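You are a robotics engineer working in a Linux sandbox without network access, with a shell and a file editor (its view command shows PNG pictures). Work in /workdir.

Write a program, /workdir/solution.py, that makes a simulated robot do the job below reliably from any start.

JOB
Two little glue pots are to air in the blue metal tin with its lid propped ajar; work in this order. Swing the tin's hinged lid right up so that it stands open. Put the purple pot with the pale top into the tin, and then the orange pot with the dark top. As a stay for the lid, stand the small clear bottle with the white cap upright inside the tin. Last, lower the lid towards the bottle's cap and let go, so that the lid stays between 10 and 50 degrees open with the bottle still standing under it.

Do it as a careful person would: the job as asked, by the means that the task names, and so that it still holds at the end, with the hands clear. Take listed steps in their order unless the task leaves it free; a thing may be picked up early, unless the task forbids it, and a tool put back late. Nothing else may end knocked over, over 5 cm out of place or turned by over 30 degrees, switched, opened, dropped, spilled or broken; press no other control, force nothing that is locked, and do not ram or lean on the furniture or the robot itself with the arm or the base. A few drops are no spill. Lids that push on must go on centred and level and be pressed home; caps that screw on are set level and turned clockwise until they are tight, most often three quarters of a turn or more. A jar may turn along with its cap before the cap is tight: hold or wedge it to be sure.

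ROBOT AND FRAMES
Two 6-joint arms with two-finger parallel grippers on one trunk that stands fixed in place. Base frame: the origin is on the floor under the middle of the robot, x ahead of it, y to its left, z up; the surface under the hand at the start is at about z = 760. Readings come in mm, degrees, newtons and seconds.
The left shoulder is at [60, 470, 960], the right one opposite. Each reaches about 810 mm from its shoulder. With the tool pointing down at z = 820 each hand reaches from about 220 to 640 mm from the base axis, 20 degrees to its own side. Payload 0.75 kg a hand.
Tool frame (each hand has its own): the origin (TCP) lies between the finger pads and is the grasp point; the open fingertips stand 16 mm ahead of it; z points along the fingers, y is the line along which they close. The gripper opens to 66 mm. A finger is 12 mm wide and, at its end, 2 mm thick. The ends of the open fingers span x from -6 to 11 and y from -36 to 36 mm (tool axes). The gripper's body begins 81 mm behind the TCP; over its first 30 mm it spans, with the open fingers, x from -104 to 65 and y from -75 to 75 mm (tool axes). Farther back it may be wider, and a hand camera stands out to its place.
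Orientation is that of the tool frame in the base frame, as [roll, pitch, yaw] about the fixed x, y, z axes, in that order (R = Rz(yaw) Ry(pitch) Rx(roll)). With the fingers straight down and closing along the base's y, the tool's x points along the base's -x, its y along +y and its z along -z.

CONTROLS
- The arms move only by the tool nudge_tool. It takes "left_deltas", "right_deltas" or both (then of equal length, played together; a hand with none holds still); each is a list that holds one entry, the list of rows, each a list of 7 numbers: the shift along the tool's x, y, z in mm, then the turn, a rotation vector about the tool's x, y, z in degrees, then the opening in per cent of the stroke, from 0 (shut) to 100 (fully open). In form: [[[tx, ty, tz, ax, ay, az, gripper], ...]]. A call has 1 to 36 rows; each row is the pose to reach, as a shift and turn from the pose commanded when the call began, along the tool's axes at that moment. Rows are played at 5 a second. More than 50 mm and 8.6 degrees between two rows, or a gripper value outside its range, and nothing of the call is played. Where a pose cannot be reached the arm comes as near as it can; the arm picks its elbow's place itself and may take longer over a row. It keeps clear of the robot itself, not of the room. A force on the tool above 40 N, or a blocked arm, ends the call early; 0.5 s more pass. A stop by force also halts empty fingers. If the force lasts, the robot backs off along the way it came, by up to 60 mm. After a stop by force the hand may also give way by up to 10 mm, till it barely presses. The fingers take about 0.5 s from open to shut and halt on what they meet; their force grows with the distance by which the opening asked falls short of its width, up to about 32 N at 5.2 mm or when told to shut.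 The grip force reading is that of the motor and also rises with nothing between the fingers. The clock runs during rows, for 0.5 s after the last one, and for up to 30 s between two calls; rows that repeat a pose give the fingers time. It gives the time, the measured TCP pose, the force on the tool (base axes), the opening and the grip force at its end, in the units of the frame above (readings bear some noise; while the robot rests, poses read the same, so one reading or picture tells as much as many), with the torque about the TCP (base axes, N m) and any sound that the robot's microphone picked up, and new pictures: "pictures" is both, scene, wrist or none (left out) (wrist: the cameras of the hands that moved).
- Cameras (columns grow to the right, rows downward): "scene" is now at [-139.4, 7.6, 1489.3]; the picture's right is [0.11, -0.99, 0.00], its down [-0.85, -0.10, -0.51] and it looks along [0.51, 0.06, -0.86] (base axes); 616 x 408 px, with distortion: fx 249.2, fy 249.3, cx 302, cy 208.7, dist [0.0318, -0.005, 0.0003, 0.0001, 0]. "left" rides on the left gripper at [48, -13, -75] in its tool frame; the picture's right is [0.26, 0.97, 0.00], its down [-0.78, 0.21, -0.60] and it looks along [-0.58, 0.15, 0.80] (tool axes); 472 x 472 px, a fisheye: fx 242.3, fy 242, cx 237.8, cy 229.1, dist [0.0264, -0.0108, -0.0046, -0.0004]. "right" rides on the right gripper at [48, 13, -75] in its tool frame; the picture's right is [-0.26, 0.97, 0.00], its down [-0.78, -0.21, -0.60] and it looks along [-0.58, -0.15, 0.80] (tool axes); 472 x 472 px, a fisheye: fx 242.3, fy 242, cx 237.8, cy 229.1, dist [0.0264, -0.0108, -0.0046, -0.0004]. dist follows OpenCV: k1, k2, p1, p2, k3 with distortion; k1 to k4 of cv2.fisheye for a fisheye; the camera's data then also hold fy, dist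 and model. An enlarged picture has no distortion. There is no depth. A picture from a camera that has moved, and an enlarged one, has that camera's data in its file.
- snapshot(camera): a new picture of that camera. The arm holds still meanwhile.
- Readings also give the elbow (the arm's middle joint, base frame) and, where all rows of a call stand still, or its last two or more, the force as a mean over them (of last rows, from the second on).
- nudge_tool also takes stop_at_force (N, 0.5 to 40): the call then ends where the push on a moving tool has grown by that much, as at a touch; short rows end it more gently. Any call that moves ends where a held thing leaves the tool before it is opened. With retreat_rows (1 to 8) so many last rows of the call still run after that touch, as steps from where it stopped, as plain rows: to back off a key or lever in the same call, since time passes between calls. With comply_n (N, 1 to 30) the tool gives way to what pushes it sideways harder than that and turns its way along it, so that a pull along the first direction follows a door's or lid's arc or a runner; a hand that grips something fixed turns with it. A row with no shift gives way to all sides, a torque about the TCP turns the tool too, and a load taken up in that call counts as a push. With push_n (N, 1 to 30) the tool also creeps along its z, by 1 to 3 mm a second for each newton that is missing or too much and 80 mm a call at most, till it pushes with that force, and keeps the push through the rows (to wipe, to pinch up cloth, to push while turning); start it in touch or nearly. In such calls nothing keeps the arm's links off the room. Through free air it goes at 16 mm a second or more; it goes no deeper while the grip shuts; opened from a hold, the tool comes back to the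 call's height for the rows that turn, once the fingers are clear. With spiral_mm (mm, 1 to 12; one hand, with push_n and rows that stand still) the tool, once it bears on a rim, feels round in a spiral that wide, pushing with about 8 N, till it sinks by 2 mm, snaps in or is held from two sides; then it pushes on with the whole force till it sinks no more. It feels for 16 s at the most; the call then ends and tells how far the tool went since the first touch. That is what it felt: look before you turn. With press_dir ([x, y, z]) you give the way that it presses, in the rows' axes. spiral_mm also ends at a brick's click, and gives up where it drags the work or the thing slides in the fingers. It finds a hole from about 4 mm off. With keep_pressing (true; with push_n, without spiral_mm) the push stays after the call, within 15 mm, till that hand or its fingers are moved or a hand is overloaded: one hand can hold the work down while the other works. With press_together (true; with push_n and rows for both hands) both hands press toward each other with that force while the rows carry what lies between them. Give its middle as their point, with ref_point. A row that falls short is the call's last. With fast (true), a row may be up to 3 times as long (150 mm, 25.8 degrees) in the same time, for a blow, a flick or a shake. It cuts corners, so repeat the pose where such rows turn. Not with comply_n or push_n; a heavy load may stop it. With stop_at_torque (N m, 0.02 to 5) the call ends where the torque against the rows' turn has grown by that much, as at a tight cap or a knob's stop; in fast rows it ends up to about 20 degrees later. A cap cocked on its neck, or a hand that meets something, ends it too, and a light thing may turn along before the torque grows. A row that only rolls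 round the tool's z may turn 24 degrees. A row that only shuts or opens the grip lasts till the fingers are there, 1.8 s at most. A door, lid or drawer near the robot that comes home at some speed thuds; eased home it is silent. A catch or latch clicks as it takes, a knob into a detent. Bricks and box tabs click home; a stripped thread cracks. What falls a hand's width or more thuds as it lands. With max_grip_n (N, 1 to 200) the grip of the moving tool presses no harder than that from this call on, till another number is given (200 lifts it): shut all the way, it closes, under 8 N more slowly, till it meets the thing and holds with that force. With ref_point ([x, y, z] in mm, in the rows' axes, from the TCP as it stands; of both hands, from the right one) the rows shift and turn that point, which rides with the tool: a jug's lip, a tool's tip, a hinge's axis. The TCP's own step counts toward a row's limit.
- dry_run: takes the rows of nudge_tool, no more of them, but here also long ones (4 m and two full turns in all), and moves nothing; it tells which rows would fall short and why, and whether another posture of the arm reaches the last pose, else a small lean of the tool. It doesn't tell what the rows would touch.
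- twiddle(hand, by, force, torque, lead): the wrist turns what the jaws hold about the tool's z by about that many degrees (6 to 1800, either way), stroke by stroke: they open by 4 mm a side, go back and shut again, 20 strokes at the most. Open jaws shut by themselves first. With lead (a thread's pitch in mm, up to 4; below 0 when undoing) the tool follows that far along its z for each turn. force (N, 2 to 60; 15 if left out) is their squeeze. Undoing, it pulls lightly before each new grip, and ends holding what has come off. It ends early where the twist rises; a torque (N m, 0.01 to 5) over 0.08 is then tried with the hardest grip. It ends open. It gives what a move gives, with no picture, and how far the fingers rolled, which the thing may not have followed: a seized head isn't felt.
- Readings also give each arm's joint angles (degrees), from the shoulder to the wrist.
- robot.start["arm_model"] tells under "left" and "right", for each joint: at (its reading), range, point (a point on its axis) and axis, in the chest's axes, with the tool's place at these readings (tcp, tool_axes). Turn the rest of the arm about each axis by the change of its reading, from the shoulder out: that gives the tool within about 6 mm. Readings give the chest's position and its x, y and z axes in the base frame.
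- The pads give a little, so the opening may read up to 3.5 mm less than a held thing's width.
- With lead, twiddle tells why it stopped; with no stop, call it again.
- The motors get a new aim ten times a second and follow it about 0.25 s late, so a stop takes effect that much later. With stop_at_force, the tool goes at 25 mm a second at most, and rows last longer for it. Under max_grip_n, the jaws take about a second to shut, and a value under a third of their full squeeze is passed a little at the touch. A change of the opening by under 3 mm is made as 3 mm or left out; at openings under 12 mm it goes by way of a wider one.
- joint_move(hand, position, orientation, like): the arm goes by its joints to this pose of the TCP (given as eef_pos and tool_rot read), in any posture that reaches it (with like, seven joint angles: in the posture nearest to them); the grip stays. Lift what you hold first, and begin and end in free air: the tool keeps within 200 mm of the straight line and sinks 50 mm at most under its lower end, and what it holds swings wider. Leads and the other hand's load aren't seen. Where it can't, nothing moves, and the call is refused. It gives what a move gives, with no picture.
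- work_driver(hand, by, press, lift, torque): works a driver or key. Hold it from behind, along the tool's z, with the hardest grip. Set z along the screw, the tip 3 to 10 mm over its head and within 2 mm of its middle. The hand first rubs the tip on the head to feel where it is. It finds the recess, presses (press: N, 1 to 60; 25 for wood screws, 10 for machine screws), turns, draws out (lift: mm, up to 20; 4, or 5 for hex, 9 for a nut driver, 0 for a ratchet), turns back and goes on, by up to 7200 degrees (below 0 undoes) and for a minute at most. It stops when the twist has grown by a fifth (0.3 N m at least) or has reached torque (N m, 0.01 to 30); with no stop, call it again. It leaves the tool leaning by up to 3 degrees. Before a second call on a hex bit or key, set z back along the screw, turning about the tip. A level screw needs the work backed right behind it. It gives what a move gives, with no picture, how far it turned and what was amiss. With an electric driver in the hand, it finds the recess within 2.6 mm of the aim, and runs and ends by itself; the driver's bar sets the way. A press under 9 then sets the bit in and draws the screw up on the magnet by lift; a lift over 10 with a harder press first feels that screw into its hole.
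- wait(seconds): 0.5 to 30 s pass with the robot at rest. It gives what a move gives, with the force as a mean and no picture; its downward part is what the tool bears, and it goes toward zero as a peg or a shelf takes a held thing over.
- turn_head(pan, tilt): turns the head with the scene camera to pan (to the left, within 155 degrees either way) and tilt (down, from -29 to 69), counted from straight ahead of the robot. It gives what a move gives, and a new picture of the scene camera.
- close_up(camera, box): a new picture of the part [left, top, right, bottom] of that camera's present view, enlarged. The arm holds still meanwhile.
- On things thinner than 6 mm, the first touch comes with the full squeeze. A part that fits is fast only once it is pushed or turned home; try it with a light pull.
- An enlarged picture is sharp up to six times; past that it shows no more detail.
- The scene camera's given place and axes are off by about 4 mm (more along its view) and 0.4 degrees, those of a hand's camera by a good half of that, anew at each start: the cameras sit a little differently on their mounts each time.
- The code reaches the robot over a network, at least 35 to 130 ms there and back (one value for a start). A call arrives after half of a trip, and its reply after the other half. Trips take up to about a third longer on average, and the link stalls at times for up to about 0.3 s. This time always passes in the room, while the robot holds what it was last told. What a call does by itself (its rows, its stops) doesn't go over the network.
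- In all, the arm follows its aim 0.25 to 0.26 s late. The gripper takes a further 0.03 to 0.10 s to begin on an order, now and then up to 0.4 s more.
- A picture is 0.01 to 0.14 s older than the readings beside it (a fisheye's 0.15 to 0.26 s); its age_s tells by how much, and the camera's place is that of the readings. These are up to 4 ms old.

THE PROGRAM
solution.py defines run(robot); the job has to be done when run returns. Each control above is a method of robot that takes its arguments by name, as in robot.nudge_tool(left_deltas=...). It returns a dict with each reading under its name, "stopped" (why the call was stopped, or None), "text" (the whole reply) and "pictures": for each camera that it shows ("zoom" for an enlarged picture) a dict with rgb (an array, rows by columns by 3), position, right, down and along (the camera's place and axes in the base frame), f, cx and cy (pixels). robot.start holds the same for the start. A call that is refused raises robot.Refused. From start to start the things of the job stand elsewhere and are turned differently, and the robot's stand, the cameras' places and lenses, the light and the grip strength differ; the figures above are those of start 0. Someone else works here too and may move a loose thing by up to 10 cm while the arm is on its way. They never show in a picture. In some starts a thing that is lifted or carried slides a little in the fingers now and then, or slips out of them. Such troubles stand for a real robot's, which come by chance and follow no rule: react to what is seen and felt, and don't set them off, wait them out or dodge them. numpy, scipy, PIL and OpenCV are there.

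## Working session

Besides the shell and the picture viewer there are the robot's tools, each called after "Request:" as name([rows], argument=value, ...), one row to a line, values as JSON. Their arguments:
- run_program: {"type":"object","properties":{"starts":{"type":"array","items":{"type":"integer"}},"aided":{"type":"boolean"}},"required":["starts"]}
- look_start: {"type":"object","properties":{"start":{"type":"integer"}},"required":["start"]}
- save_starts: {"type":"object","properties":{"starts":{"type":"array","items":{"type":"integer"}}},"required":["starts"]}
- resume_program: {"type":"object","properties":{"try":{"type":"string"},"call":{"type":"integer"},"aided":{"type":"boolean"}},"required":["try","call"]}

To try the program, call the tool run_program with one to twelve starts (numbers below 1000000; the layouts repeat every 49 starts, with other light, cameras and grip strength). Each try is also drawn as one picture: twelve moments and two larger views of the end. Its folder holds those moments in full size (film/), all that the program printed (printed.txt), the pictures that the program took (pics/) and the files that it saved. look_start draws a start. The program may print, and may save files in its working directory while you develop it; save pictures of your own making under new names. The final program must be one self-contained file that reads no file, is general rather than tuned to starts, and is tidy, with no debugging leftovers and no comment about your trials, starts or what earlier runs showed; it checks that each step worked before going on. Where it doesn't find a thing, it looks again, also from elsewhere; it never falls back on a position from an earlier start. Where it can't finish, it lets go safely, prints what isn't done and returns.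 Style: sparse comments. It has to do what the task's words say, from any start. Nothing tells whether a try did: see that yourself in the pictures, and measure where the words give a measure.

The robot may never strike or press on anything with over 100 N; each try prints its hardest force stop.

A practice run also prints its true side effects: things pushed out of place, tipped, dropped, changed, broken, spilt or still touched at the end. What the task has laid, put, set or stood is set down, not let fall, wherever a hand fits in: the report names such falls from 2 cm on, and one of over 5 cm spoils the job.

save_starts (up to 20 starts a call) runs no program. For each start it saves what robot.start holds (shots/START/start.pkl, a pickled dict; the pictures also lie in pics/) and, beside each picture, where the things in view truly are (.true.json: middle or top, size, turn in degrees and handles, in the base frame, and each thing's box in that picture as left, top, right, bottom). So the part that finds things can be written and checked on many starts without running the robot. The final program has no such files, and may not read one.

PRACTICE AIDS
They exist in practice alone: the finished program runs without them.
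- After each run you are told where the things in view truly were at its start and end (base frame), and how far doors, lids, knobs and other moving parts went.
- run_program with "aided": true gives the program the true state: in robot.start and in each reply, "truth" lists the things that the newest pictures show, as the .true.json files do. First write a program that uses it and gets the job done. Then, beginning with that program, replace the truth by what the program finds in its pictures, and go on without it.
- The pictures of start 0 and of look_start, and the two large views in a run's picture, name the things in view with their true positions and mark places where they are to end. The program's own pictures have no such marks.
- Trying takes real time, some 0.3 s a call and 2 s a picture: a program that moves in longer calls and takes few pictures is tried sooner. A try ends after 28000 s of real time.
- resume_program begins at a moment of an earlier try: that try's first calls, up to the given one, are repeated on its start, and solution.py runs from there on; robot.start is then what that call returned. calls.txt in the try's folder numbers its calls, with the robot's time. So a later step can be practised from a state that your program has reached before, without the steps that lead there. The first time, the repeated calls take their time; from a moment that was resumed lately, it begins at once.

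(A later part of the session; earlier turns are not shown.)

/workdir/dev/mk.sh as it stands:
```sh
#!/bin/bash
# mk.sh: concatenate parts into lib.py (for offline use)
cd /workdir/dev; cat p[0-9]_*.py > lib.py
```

```bash
cd /workdir/dev; ls -la p*.py final_030.py ../solution.py final.sh dev.sh; wc -l p*.py; cat final.sh; cat dev.sh; ls ../runs 2>/dev/null | tail -40; ls runs 2>/dev/null | tail
```

```text
-rw-r--r-- 1 agent agent 94760 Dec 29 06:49 ../solution.py
-rwxr-xr-x 1 agent agent   283 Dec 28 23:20 dev.sh
-rwxr-xr-x 1 agent agent   221 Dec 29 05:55 final.sh
-rw-r--r-- 1 agent agent 91492 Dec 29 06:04 final_030.py
-rw-r--r-- 1 agent agent 11030 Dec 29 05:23 p1_geom.py
-rw-r--r-- 1 agent agent 24374 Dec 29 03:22 p2_view.py
-rw-r--r-- 1 agent agent 14023 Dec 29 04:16 p3_robot.py
-rw-r--r-- 1 agent agent 17766 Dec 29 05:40 p4_plan.py
-rw-r--r-- 1 agent agent 25234 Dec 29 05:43 p5_job.py
-rw-r--r-- 1 agent agent  1132 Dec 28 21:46 plot.py
  292 p1_geom.py
  481 p2_view.py
  293 p3_robot.py
  344 p4_plan.py
  487 p5_job.py
   17 plot.py
 1914 total
#!/bin/bash
# final.sh: tidy build without LOG lines or wrapper
cd /workdir/dev; ./mk.sh; grep -v '^\s*LOG(' lib.py > ../solution.py
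python -m py_compile ../solution.py && grep -c LOG ../solution.py; wc -l ../solution.py
#!/bin/bash
# dev.sh [-x extra.py] [RUN NCALLS]
cd /workdir/dev; ./mk.sh; cat lib.py devwrap.py > ../solution.py
while [ "$1" = -x ]; do cat $2 >> ../solution.py; shift 2; done
if [ -n "$1" ]; then echo "REPLAY = ('$1', $2)" >> ../solution.py; fi
python -m py_compile ../solution.py
030_start1002
030_start1003
030_start1004
030_start1005
030_start1006
030_start1007
030_start1008
030_start1009
030_start1010
030_start1011
031_start412
031_start413
031_start414
031_start415
031_start416
031_start417
031_start418
031_start419
031_start420
031_start421
031_start422
031_start423
032_start1012
032_start1013
032_start1014
032_start1015
032_start1016
032_start1017
032_start1018
032_start1019
032_start1020
032_start1021
032_start1022
032_start1023
038_start1022
038_start502
038_start573
038_start587
038_start591
038_start595
```

```bash
cd /workdir/dev; cat p5_job.py
```

```text
class Job:
    """Looks, does the first step that is still open, and looks again."""

    def __init__(self, robot):
        self.robot, self.head = robot, Head(robot)
        self.hands = [Hand(robot, side) for side in ("right", "left")]
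        self.things = job_things()
        self.bottle = self.things[-1]
        self.tin = self.home = self.bench = None
        self.way_out, self.loads, self.tries = {}, {}, Counter()

    def prepare(self):
        """Map the bench and learn where cameras and fingertips truly are."""
        for hand in self.hands:
            hand.jump(hand.rest)
        self.head.turn(0, 55)
        tiles = [self.head.zoom_picture(grid([215, 505], [y - 170, y + 170], [BENCH_Z])) for y in (-440, -145, 145, 440)]
        self.bench = BenchMap([self.head.view(tile) for tile in tiles])
        for hand in self.hands:
            if not (hand.find_bearings(self.bench, 0) or hand.find_bearings(self.bench, 50)):
                raise Trouble(f"the {hand.side} hand could not find its bearings")
        calibrate_scene(self.head, self.hands, self.bench)
        self.bench = BenchMap([self.head.view(tile) for tile in tiles])

    def surroundings(self, without=None):
        known = [thing for thing in self.things if thing.foot is not None]
        back = max([520] + [thing.foot[0] + THING_RADIUS + 8 for thing in known])
        return room_solids(self.home.y, back) + [thing.solid() for thing in known if thing is not without]

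    def solids(self, without=None, angle=None):
        return wall_solids(self.tin) + lid_solids(self.tin, angle) + self.surroundings(without)

    def way_to(self, hand, goal, opening=FULL_OPENING, load=None):
        """A clear path. A hand that has got too near to something first rises clear of it."""
        for rise in 0, 30, 80:
            with suppress(Trouble):
                return route(hand, shifted(hand.pose, z=rise), goal, opening, self.solids(), load)[0]
        raise Trouble(f"no clear way for the {hand.side} hand")

    def travel(self, hand, goal):
        hand.follow(self.way_to(hand, goal))

    def zoom(self, points):
        view = self.head.zoom(points)
        for hand in self.hands:
            for hull in hand.hulls():
                view.hide(hull)
        return view

    def move_tin(self, tin):
        for thing in self.things:
            if thing.in_tin:
                thing.foot = tin.moved_from(self.tin, thing.foot)
        self.tin, self.home = tin, self.home or tin

    def resting_angle(self):
        """The angle of the lowered lid: shut, or lying on the near edge of the bottle's cap."""
        if not self.bottle.in_tin:
            return 0.0
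        out = HINGE_Y - self.tin.local(self.bottle.foot[:2])[1] - self.bottle.top_radius
        return float(np.degrees(np.arctan2(TIN_FLOOR_Z + self.bottle.height - HINGE_Z, out)))

    def tin_zoom(self, states, margin):
        corners = [apply(states[0].body(), grid(*TIN_BOX.T))] + [apply(tin.lid(), grid(*LID_BOX.T)) for tin in states]
        return self.zoom(np.concatenate(corners)[:, None] + grid([-margin, margin], [-margin, margin], [0]))

    def tin_candidates(self):
        """Views with guesses of the tin in them, the likeliest first."""
        def guesses(view):
            if not self.tin:
                return sum(shut_tin_guesses(view), [])
            return states + [guess for state in states[:3] for guess in shifted_tin_guesses(view, state)]

        if self.tin:
            angles = dict.fromkeys([self.tin.angle, self.resting_angle(), LID_OPEN, 0.0, *range(98, 65, -7)])
            states = [replace(self.tin, angle=angle) for angle in angles]
            yield self.tin_zoom(states, 30), states
            view = self.tin_zoom(states, 120)
            yield view, guesses(view)
        for pair in shut_tin_guesses(self.head.whole()):
            yield self.tin_zoom(pair, 50), pair
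        if all(hand.is_resting() for hand in self.hands):
            for hand in self.hands:
                hand.follow([(340, 0.35 * hand.rest[1], hand.rest[2] + 40, 0, 20, 0)])
                view = hand.look(self.bench)
                hand.follow([hand.rest])
                yield view, guesses(view)

    def find_tin(self):
        best, most = None, 0.0
        for looks, (view, guesses) in enumerate(self.tin_candidates()):
            for guess in guesses:
                tin, score = fit_distant_tin(view, guess)
                if self.tin:
                    score += 0.06 * tin.is_like(self.tin) - (norm(tin.place - self.tin.place) > 180)
                if score > most and is_tin_place(tin.place):
                    best, most = tin, score
            LOG("scene tin", best, most)
            if most > (0.8 if looks else 0.85):
                break
        if most < 0.72:
            raise Trouble("the tin was not found")
        self.move_tin(best)

    def check_tin(self, hand):
        """Measure the tin afresh from a hand's camera. Gives how much higher it lies than the hand reckons."""
        view = hand.look(self.bench)
        if hand in self.loads:
            balls = Thing.load(*self.loads[hand])
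            view.hide(apply(hand.frame(), (balls[:, None, :3] + 0.7 * balls[:, None, 3:] * grid(*[[-1, 1]] * 3)).reshape(-1, 3)))
        share, tin, rise = fit_near_tin(view, self.tin, hand.frame()[:3, 3])
        LOG("wrist tin", tin, rise, f"all={share:.2f}")
        if share < 0.65:
            raise Trouble("the tin is not where it was")
        self.move_tin(tin)
        return rise

    def spot(self, thing, view, low, high, allowance=0.0):
        """Look for the top of a standing thing within a rectangle, and note its place."""
        floor_z = self.tin.floor_z((low + high) / 2)
        for score, foot in find_tops(view, thing, np.maximum(low, WORK_LOW), np.minimum(high, WORK_HIGH), floor_z):
            top = foot + [0, 0, thing.height]
            rivals = [other.circles()[-1].mean(0) for other in self.things if other is not thing and other.foot is not None]
            taken = any(norm(view.at_height(rival, top[2]) - top) < 10 for rival in rivals)
            LOG("spot", thing.name, score, foot, taken)
            if score > thing.least_score - allowance and not taken:
                floor_z = self.tin.floor_z(foot[:2])
                thing.foot, thing.tipped = np.r_[view.at_height(top, floor_z + thing.height)[:2], floor_z], 0.0
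                return True
        return False

    def spot_closely(self, thing, view, low, high, allowance=0.0):
        """Look for a thing with a hand's camera, whether it stands or has fallen. Gives a place worth a closer look."""
        if self.spot(thing, view, low, high, allowance) and (thing is not self.bottle or thing.adopt(*fit_thing(view, thing, 5))):
            return None
        thing.foot = None
        score, guess = find_fallen(view, thing, np.maximum(low - 60, WORK_LOW), np.minimum(high + 60, WORK_HIGH), self.tin.floor_z)
        LOG("fallen", thing.name, score, guess.foot, guess.tipped, guess.heading)
        return guess.foot if not thing.adopt(score - 0.16, guess) and score > 0.4 else None

    def check_thing(self, thing, hand, radius):
        """Measure a thing afresh from a hand's camera."""
        before, view = copy(thing), hand.look(self.bench)
        if not ((thing.tipped or thing is self.bottle) and thing.adopt(*fit_thing(view, thing, radius / 2 + 2))):
            self.spot_closely(thing, view, before.foot[:2] - radius, before.foot[:2] + radius, 0.2)
        if thing.foot is None or norm(thing.foot - before.foot) > 1.5 * radius or norm(thing.axis() - before.axis()) > 0.4:
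            raise Trouble(f"the {thing.name} is not where it should be")

    def find_from_head(self, thing):
        places = [] if thing.foot is None else [thing.foot[:2]]
        places += [np.array([400, self.home.y + dy]) for dy in sorted((-330, -110, 110, 330), reverse=thing is self.bottle)]
        for place in places:
            low, high = place - [175, 130], place + [175, 130]
            if self.spot(thing, self.zoom(grid(*zip(low - 20, high + 20), [BENCH_Z + thing.height])), low, high):
                return True
        return False

    def is_hidden(self, thing):
        """Whether the tin stands between the scene camera and the thing's top."""
        eye = self.head.view(self.head.picture).eye
        return any(behind_box(box, *(apply(np.linalg.inv(frame), p) for p in ([eye], thing.circles()[-1]))).any()
                   for frame, box in ((self.tin.body(), TIN_BOX), (self.tin.lid(), LID_BOX)))

    def find_from_hands(self, thing):
        """Look where a hand last had trouble, into and behind the tin, and along the bench; each time a bit differently."""
        thing.foot, searches = None, self.tries["search", thing]
        self.tries["search", thing] += 1
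        places = [hand.bad_poses[-1][:2] for hand in self.hands if hand.bad_poses]
        for place in [*places, *(self.tin.place + SEARCH_PLACES)]:
            target = np.r_[place, BENCH_Z] + 25 * min(searches, 2) * turn(2, 137 * searches)[:, 0]
            for reach in 160, 20:
                if target is not None and thing.foot is None:
                    target = self.look_at(thing, target, reach)

    def look_at(self, thing, target, reach):
        hand, pose = viewpoint(self.hands, target, self.solids())
        if hand is None:
            return None
        self.travel(hand, pose)
        view = hand.look(self.bench)
        self.travel(hand, hand.rest)
        return self.spot_closely(thing, view, target[:2] - reach, target[:2] + reach)

    def survey(self):
        """Find the tin, and those things that the scene camera can tell something new about."""
        self.find_tin()
        if self.tin.angle < PROPPED[0] and self.bottle.placed:
            self.bottle.foot, self.bottle.placed = None, False
        for thing in self.things:
            put_away = thing.in_tin and not (thing is self.bottle and self.tin.angle > 65)
            if thing.foot is None or not (put_away or thing.tipped or self.is_hidden(thing)):
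                if not self.find_from_head(thing):
                    self.find_from_hands(thing)
                thing.placed &= thing.in_tin and not thing.tipped

    def choose_swing(self, end, shift):
        for swing in plan_swings(self.hands, self.tin, end, self.surroundings())[:6]:
            pose = swing.pose(self.tin, end)
            if np.isfinite(risks(swing.hand, np.linspace(pose, shifted(pose, *shift), 9), TAB_WIDTH, self.surroundings())).all():
                with suppress(Trouble):
                    goal = swing.way_in(self.tin, self.tin.angle)[0]
                    return swing, route(swing.hand, swing.hand.pose, goal, FULL_OPENING, self.solids())[0]
        raise Trouble("no hand can move the lid")

    def pinch_tab(self, end, shift=(0, 0)):
        """Take hold of the lid for a swing to an angle, or a shift. Gives the swing and the tab's seeming rise."""
        swing, path = self.choose_swing(end, shift)
        hand = swing.hand
        LOG("swing", hand.side, swing.flip, swing.tilt, swing.leans[::3], swing.cost)
        hand.follow(path)
        rise = self.check_tin(hand)
        way = shifted(swing.way_in(self.tin, self.tin.angle), z=rise)
        self.way_out[hand] = way[::-1]
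        hand.follow(way[:3], 8)
        rise = (rise + self.check_tin(hand)) / 2
        hand.arrive(shifted(swing.way_in(self.tin, self.tin.angle), z=rise)[2:], 3)
        LOG("at tab", hand.miss())
        hand.grasp(TAB_WIDTH, 15)
        return swing, rise

    def swing_lid(self, end):
        swing, rise = self.pinch_tab(end)
        hand = swing.hand
        try:
            hand.follow(swing.arc(self.tin, end, rise), 7)
            LOG("lid", end, hand.miss(), hand.opening)
        except Trouble:
            hand.bad_poses.append(swing.pose(self.tin, self.tin.angle))
            if hand.held_width and swing.angle(self.tin) < 95:
                hand.follow(swing.arc(self.tin, self.tin.angle, 0), 7)
            raise
        finally:
            angle = swing.angle(self.tin)
            self.way_out[hand] = swing.way_in(self.tin, angle)[::-1]
            self.tin = replace(self.tin, angle=LID_OPEN if angle > 100 else angle if angle > 65 else self.resting_angle())

    def awkwardness(self, place):
        """How hard the lid would be to move, up and down again, with the tin at a place."""
        tin = self.tin.at(place)
        plans = [plan_swings(self.hands, replace(tin, angle=a), b, self.surroundings()) for a, b in ((0, LID_OPEN), (LID_OPEN, 20))]
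        return sum(swings[0].cost if swings else 20 for swings in plans)

    def has_room(self, place):
        """Whether the tin can go straight to a place."""
        feet = np.array([thing.foot[:2] for thing in self.things if thing.foot is not None and not thing.in_tin]).reshape(-1, 2)
        return (self.tin.outside_by(feet[:, None] - np.linspace(0, place - self.tin.place, 5)[1:]) > 35).all()

    def easier_place(self, needed):
        """A place close to the tin's first one where its lid would be much easier to reach, if there is one."""
        now = self.awkwardness(self.tin.place) + 20 * needed
        if now < 4.5:
            return None
        places = filter(self.has_room, self.home.place + np.r_[[(0, 0)], TIN_SLIDE * TIN_MOVES])
        options = [(now - self.awkwardness(place) - norm(place - self.tin.place) / 50, place) for place in places]
        return best_of(options + [(1.0, None)], 1)[0]

    def push_tin(self):
        """Push the shut tin, whose tab is out of reach, to where it can be taken hold of."""
        options = []
        for shift in np.r_[40 * TIN_MOVES, 65 * TIN_MOVES, 90 * TIN_MOVES]:
            place = self.tin.place + shift
            for hand in self.hands:
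                cost, way = plan_push(hand, self.tin, shift, self.surroundings())
                if np.isfinite(cost) and self.has_room(place) and abs(place[1] - self.home.y) < 60:
                    for pinch in plan_swings(self.hands, self.tin.at(place), 0.0, self.surroundings())[:1]:
                        options.append((-cost - pinch.cost - norm(place - self.home.place) / 25, (hand, way, place)))
        if not options:
            raise Trouble("the tin is out of reach")
        hand, way, place = best_of(options, 1)[0]
        LOG("push", hand.side, way[1], place)
        self.travel(hand, way[0])
        self.way_out[hand] = way[1::-1]
        hand.follow(way[1:2], 6)
        self.way_out[hand] = way[3:]
        hand.follow(way[2:3], 3)
        self.move_tin(self.tin.at(place))

    def slide_tin(self, place):
        """Draw the shut tin along by its tab."""
        hand = self.pinch_tab(0.0, place - self.tin.place)[0].hand
        start = hand.pose
        try:
            hand.follow([shifted(start, *(place - self.tin.place))], 3)
        finally:
            dx, dy, _ = hand.frame()[:3, 3] - start[:3]
            self.way_out[hand] = shifted(self.way_out[hand], dx, dy)
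            self.move_tin(self.tin.at(self.tin.place + [dx, dy]))

    def open_lid(self):
        """Swing the lid up; but first move what would then be hard to reach."""
        loose = [thing for thing in self.things if thing.foot is not None and not thing.in_tin]
        plans = {thing: self.carries(thing) for thing in loose}
        if not self.tin.angle:
            if not plan_swings(self.hands, self.tin, 0.0, self.surroundings()):
                self.tries["push"] += 1
                return self.push_tin()
            astray = norm(self.tin.place - self.home.place) > 1.5 * TIN_SLIDE
            hardest = max((carries[0].cost if carries else np.inf for carries in plans.values()), default=0)
            needed = astray and (self.tries["push"] > 0 or hardest > 15)
            if self.tries["slide"] < 3 and (place := self.easier_place(needed)) is not None:
                self.tries["slide"] += 1
                LOG("slide", place)
                return self.slide_tin(place)
        for thing, carries in plans.items():
            if carries and carries[0].leave.feet[2] == BENCH_Z and not self.tries["aside", thing]:
                return self.carry(thing, [carry for carry in carries if carry.leave.feet[2] == BENCH_Z])
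        self.tries["swing"] += 1
        self.swing_lid(LID_OPEN - 1)

    def tin_feet(self, thing):
        """Free places on the tin's floor; those for the bottle give a safe angle of the lid."""
        ys = np.arange(-54, 19 if thing is self.bottle else 55, 18)
        return self.free(thing, apply(self.tin.body(), grid(np.arange(-90, 91, 22.5), ys, [TIN_FLOOR_Z])), 48)

    def bench_feet(self, thing):
        room = 45 + thing.height / 2 * bool(thing.tipped)
        feet = grid(np.arange(230 + room, 525 - room, 40), self.home.y + np.arange(-300, 301, 40), [BENCH_Z])
        by_tab = norm((feet - apply(self.tin.lid(0), [TAB_PINCH]))[:, :2]) < 70 + thing.height * (self.tin.angle < 90)
        return self.free(thing, feet[(self.tin.outside_by(feet[:, :2]) > room) & self.bench.is_bare(feet) & ~by_tab], room + 25)

    def free(self, thing, feet, gap):
        others = [other.foot for other in self.things if other is not thing and other.foot is not None]
        return feet[np.all([norm(feet - foot) > gap for foot in others + [np.zeros(3)]], 0)]

    def carries(self, thing):
        """Ways of getting a thing into the open tin, if need be by way of the bench, the best first.

        A fallen thing is righted by a quarter turn or, where it lies too badly for that, first moved as it lies.
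        """
        solids, feet = self.solids(thing, LID_OPEN), self.tin_feet(thing)
        if thing is not self.bottle and self.bottle.foot is not None:
            later = plan_carries(self.hands, self.bottle, self.solids(self.bottle, LID_OPEN), self.tin_feet(self.bottle))
            kept = later[0].leave.feet if later else apply(self.tin.body(), [(0, -18, TIN_FLOOR_Z)])
            feet = feet[norm(feet - kept) > 48]
        carries, quarters = plan_carries(self.hands, thing, solids, feet), int(thing.tipped + 15) // 90
        for tipped in 90.0 * np.unique([max(quarters - 1, 0), quarters]):
            if min((carry.cost for carry in carries), default=np.inf) > (20 if tipped else 9):
                relays = plan_relays(self.hands, thing, tipped, self.solids(thing), solids, self.bench_feet(thing), feet)
                carries += [replace(relay, cost=relay.cost + 10 * self.tries["aside", thing]) for relay in relays]
        return sorted(carries, key=lambda carry: carry.cost)

    def carry(self, thing, carries):
        """Make the best of these carries that has clear ways."""
        best, least = None, np.inf
        for carry in carries[:8]:
            if carry.cost + 1 < least:
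                with suppress(Trouble):
                    hand, over_take, load = carry.hand, carry.take.ways[0], carry.held(thing).load(carry.take.leans)
                    there, _ = route(hand, hand.pose, over_take, FULL_OPENING, self.solids())
                    onward, toll = route(hand, over_take, carry.leave.ways[0], 2 * THING_RADIUS, self.solids(thing), load)
                    if carry.cost + toll / 300 < least:
                        best, least = (carry, there, onward), carry.cost + toll / 300
        if best is None:
            raise Trouble(f"no hand can move the {thing.name}")
        carry, there, onward = best
        LOG("carry", thing.name, carry.hand.side, carry.cost, carry.take.ways[-1], carry.leave.ways[-1], len(onward), onward[:, 2].max())
        carry.hand.follow(there)
        self.pick_up(thing, carry)
        self.set_down(carry.hand, onward, carry.leave)
        self.tries["aside", thing] += not (thing.in_tin or thing.tipped)

    def put_in(self, thing):
        """A thing that has dropped into the tin is set down afresh, unless it cannot be got at there."""
        if thing.foot is None:
            raise Trouble(f"the {thing.name} was not found")
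        self.tries["again", thing] += thing.in_tin
        if thing.in_tin and self.tries["again", thing] > 3 and not (thing is self.bottle and thing.tipped):
            thing.placed = True
        else:
            self.carry(thing, self.carries(thing))

    def pick_up(self, thing, carry):
        hand, take, planned = carry.hand, carry.take, copy(thing)

        def aimed_way(radius):
            self.check_thing(thing, hand, radius)
            shift = thing.grip_point(thing.foot) - planned.grip_point(planned.foot)
            return take.ways + np.r_[shift, wrap(thing.heading - planned.heading) * (0 < thing.tipped < 135), 0, 0]

        way = aimed_way(12)
        self.way_out[hand] = way[::-1]
        if thing.in_tin:
            hand.release(RELEASE_OPENING)
        hand.follow(way[:-1], 10)
        way = aimed_way(6)
        hand.arrive(way[-2:], 3.5)
        LOG("at thing", hand.miss())
        hand.grasp(2 * THING_RADIUS, thing.grip_force)
        LOG("width", hand.opening)
        thing.foot, thing.tipped, thing.heading, thing.placed = None, carry.tipped, carry.held(planned).heading, False
        self.loads[hand] = thing, take.leans
        hand.follow(way[-2::-1], 8)
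        del self.way_out[hand]

    def set_down(self, hand, path, leave):
        thing, foot, before = self.loads[hand][0], leave.feet, self.tin
        hand.follow(path, 15)
        if foot[2] > BENCH_Z:
            try:
                self.check_tin(hand)
            except Trouble:
                self.find_tin()
                if not self.tin.is_like(before):
                    raise
            foot = self.tin.moved_from(before, foot)
        way = shifted(leave.ways, *(foot - leave.feet))
        self.way_out[hand] = way[::-1]
        hand.touch_down([*way, shifted(way[-1], z=-1)], thing.most_slide)
        LOG("at floor", hand.miss(), hand.opening)
        hand.release(RELEASE_OPENING)
        thing.foot, thing.heading = foot, thing.heading + way[-1, 3]
        self.back_out(hand)
        self.check_thing(thing, hand, 15)
        thing.placed = thing.in_tin

    def put_aside(self, hand):
        """Set down on the bench what a hand still holds."""
        with suppress(Trouble):
            self.find_tin()
        thing, lean = self.loads[hand]
        leaves = stances(hand, replace(thing, heading=hand.pose[3]), self.solids(), self.bench_feet(thing)).leaning(lean)
        for k in np.argsort(leaves.costs + norm((leaves.ways[:, 0] - hand.pose) * POSE_SCALE) / 100)[:1]:
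            self.set_down(hand, self.way_to(hand, leaves[k].ways[0], 2 * THING_RADIUS, thing.load(lean)), leaves[k])

    def back_out(self, hand):
        """Leave the way the hand came in. It lets go of the lid, but not of a thing."""
        if not (hand.held_width and hand in self.loads):
            self.loads.pop(hand, None)
            if hand.grip < 50:
                hand.release(FULL_OPENING if hand.opening > 42 else RELEASE_OPENING)
        way = self.way_out.pop(hand, [])
        if len(way):
            hand.follow(way[norm(way[:, :3] - hand.frame()[:3, 3]).argmin():], 8)
        if hand.grip < 100 and hand not in self.loads:
            hand.release(FULL_OPENING)

    def clear_hands(self):
        for hand in self.hands:
            self.back_out(hand)
            if hand in self.loads:
                self.put_aside(hand)
            if not hand.is_resting():
                self.travel(hand, hand.rest)
                hand.jump(hand.rest)

    def left_to_do(self):
        """The steps that are still open, by name."""
        angle = self.tin.angle if self.tin else 0.0
        waiting = [thing for thing in self.things if not thing.placed]
        steps = {}
        if angle < ((100 if self.tries["swing"] < 3 else 85) if waiting else 65):
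            steps["open the lid"] = self.open_lid
        steps |= {f"put the {thing.name} into the tin": partial(self.put_in, thing) for thing in waiting}
        steps["lower the lid onto the bottle"] = lambda: self.swing_lid(self.resting_angle() + 0.8)
        return steps if waiting or not PROPPED[0] < angle < PROPPED[1] else {}

    def work(self):
        """Go on until all is done or one step has been tried too often."""
        name = None
        while self.tries[name] < MOST_TRIES:
            name = "look round"
            try:
                self.clear_hands()
                self.survey()
                if not self.left_to_do():
                    return
                name, step = next(iter(self.left_to_do().items()))
                LOG("NEXT", name)
                step()
            except (Trouble, ValueError, self.robot.Refused) as trouble:
                print(f"Trying to {name}: {trouble}.")
                for hand in self.hands:
                    hand.bad_poses += [hand.pose] * (not hand.is_resting())
            self.tries[name] += 1
        self.clear_hands()
        self.survey()


def run(robot):
    job = Job(robot)
    try:
        job.prepare()
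        job.work()
    except (Trouble, ValueError, robot.Refused) as trouble:
        print(f"Giving up: {trouble}.")
    left = job.left_to_do()
    print(f"Not done: {'; '.join(left)}." if left else f"Done: the lid rests on the bottle, {job.tin.angle:.0f} degrees open.")
```

```bash
cd /workdir/dev; ./final.sh; cmp ../solution.py final_030.py && echo same; for s in 1012 1016 1019; do ls ../runs/032_start$s; ls ../runs/032_start$s/pics | grep png | tail -12; cat ../runs/032_start$s/printed.txt; done
```

```text
0
1881 ../solution.py
same
calls.txt
film
film.png
pics
printed.txt
solution.py
152_right.png
164_zoom.png
165_zoom.png
169_right.png
171_right.png
177_right.png
189_right.png
193_zoom.png
194_zoom.png
196_right.png
198_right.png
208_zoom.png
Trying to put the bottle into the tin: the right hand has lost its hold.
Trying to put the bottle into the tin: the right hand has lost its hold.
Done: the lid rests on the bottle, 16 degrees open.
calls.txt
film
film.png
pics
printed.txt
solution.py
123_right.png
126_zoom.png
127_zoom.png
131_right.png
133_right.png
139_right.png
151_right.png
154_zoom.png
155_zoom.png
157_right.png
160_right.png
170_zoom.png
Done: the lid rests on the bottle, 17 degrees open.
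calls.txt
film
film.png
pics
printed.txt
solution.py
149_right.png
152_zoom.png
153_zoom.png
157_right.png
159_right.png
167_right.png
179_right.png
182_zoom.png
183_zoom.png
185_right.png
187_right.png
198_zoom.png
Done: the lid rests on the bottle, 19 degrees open.
```

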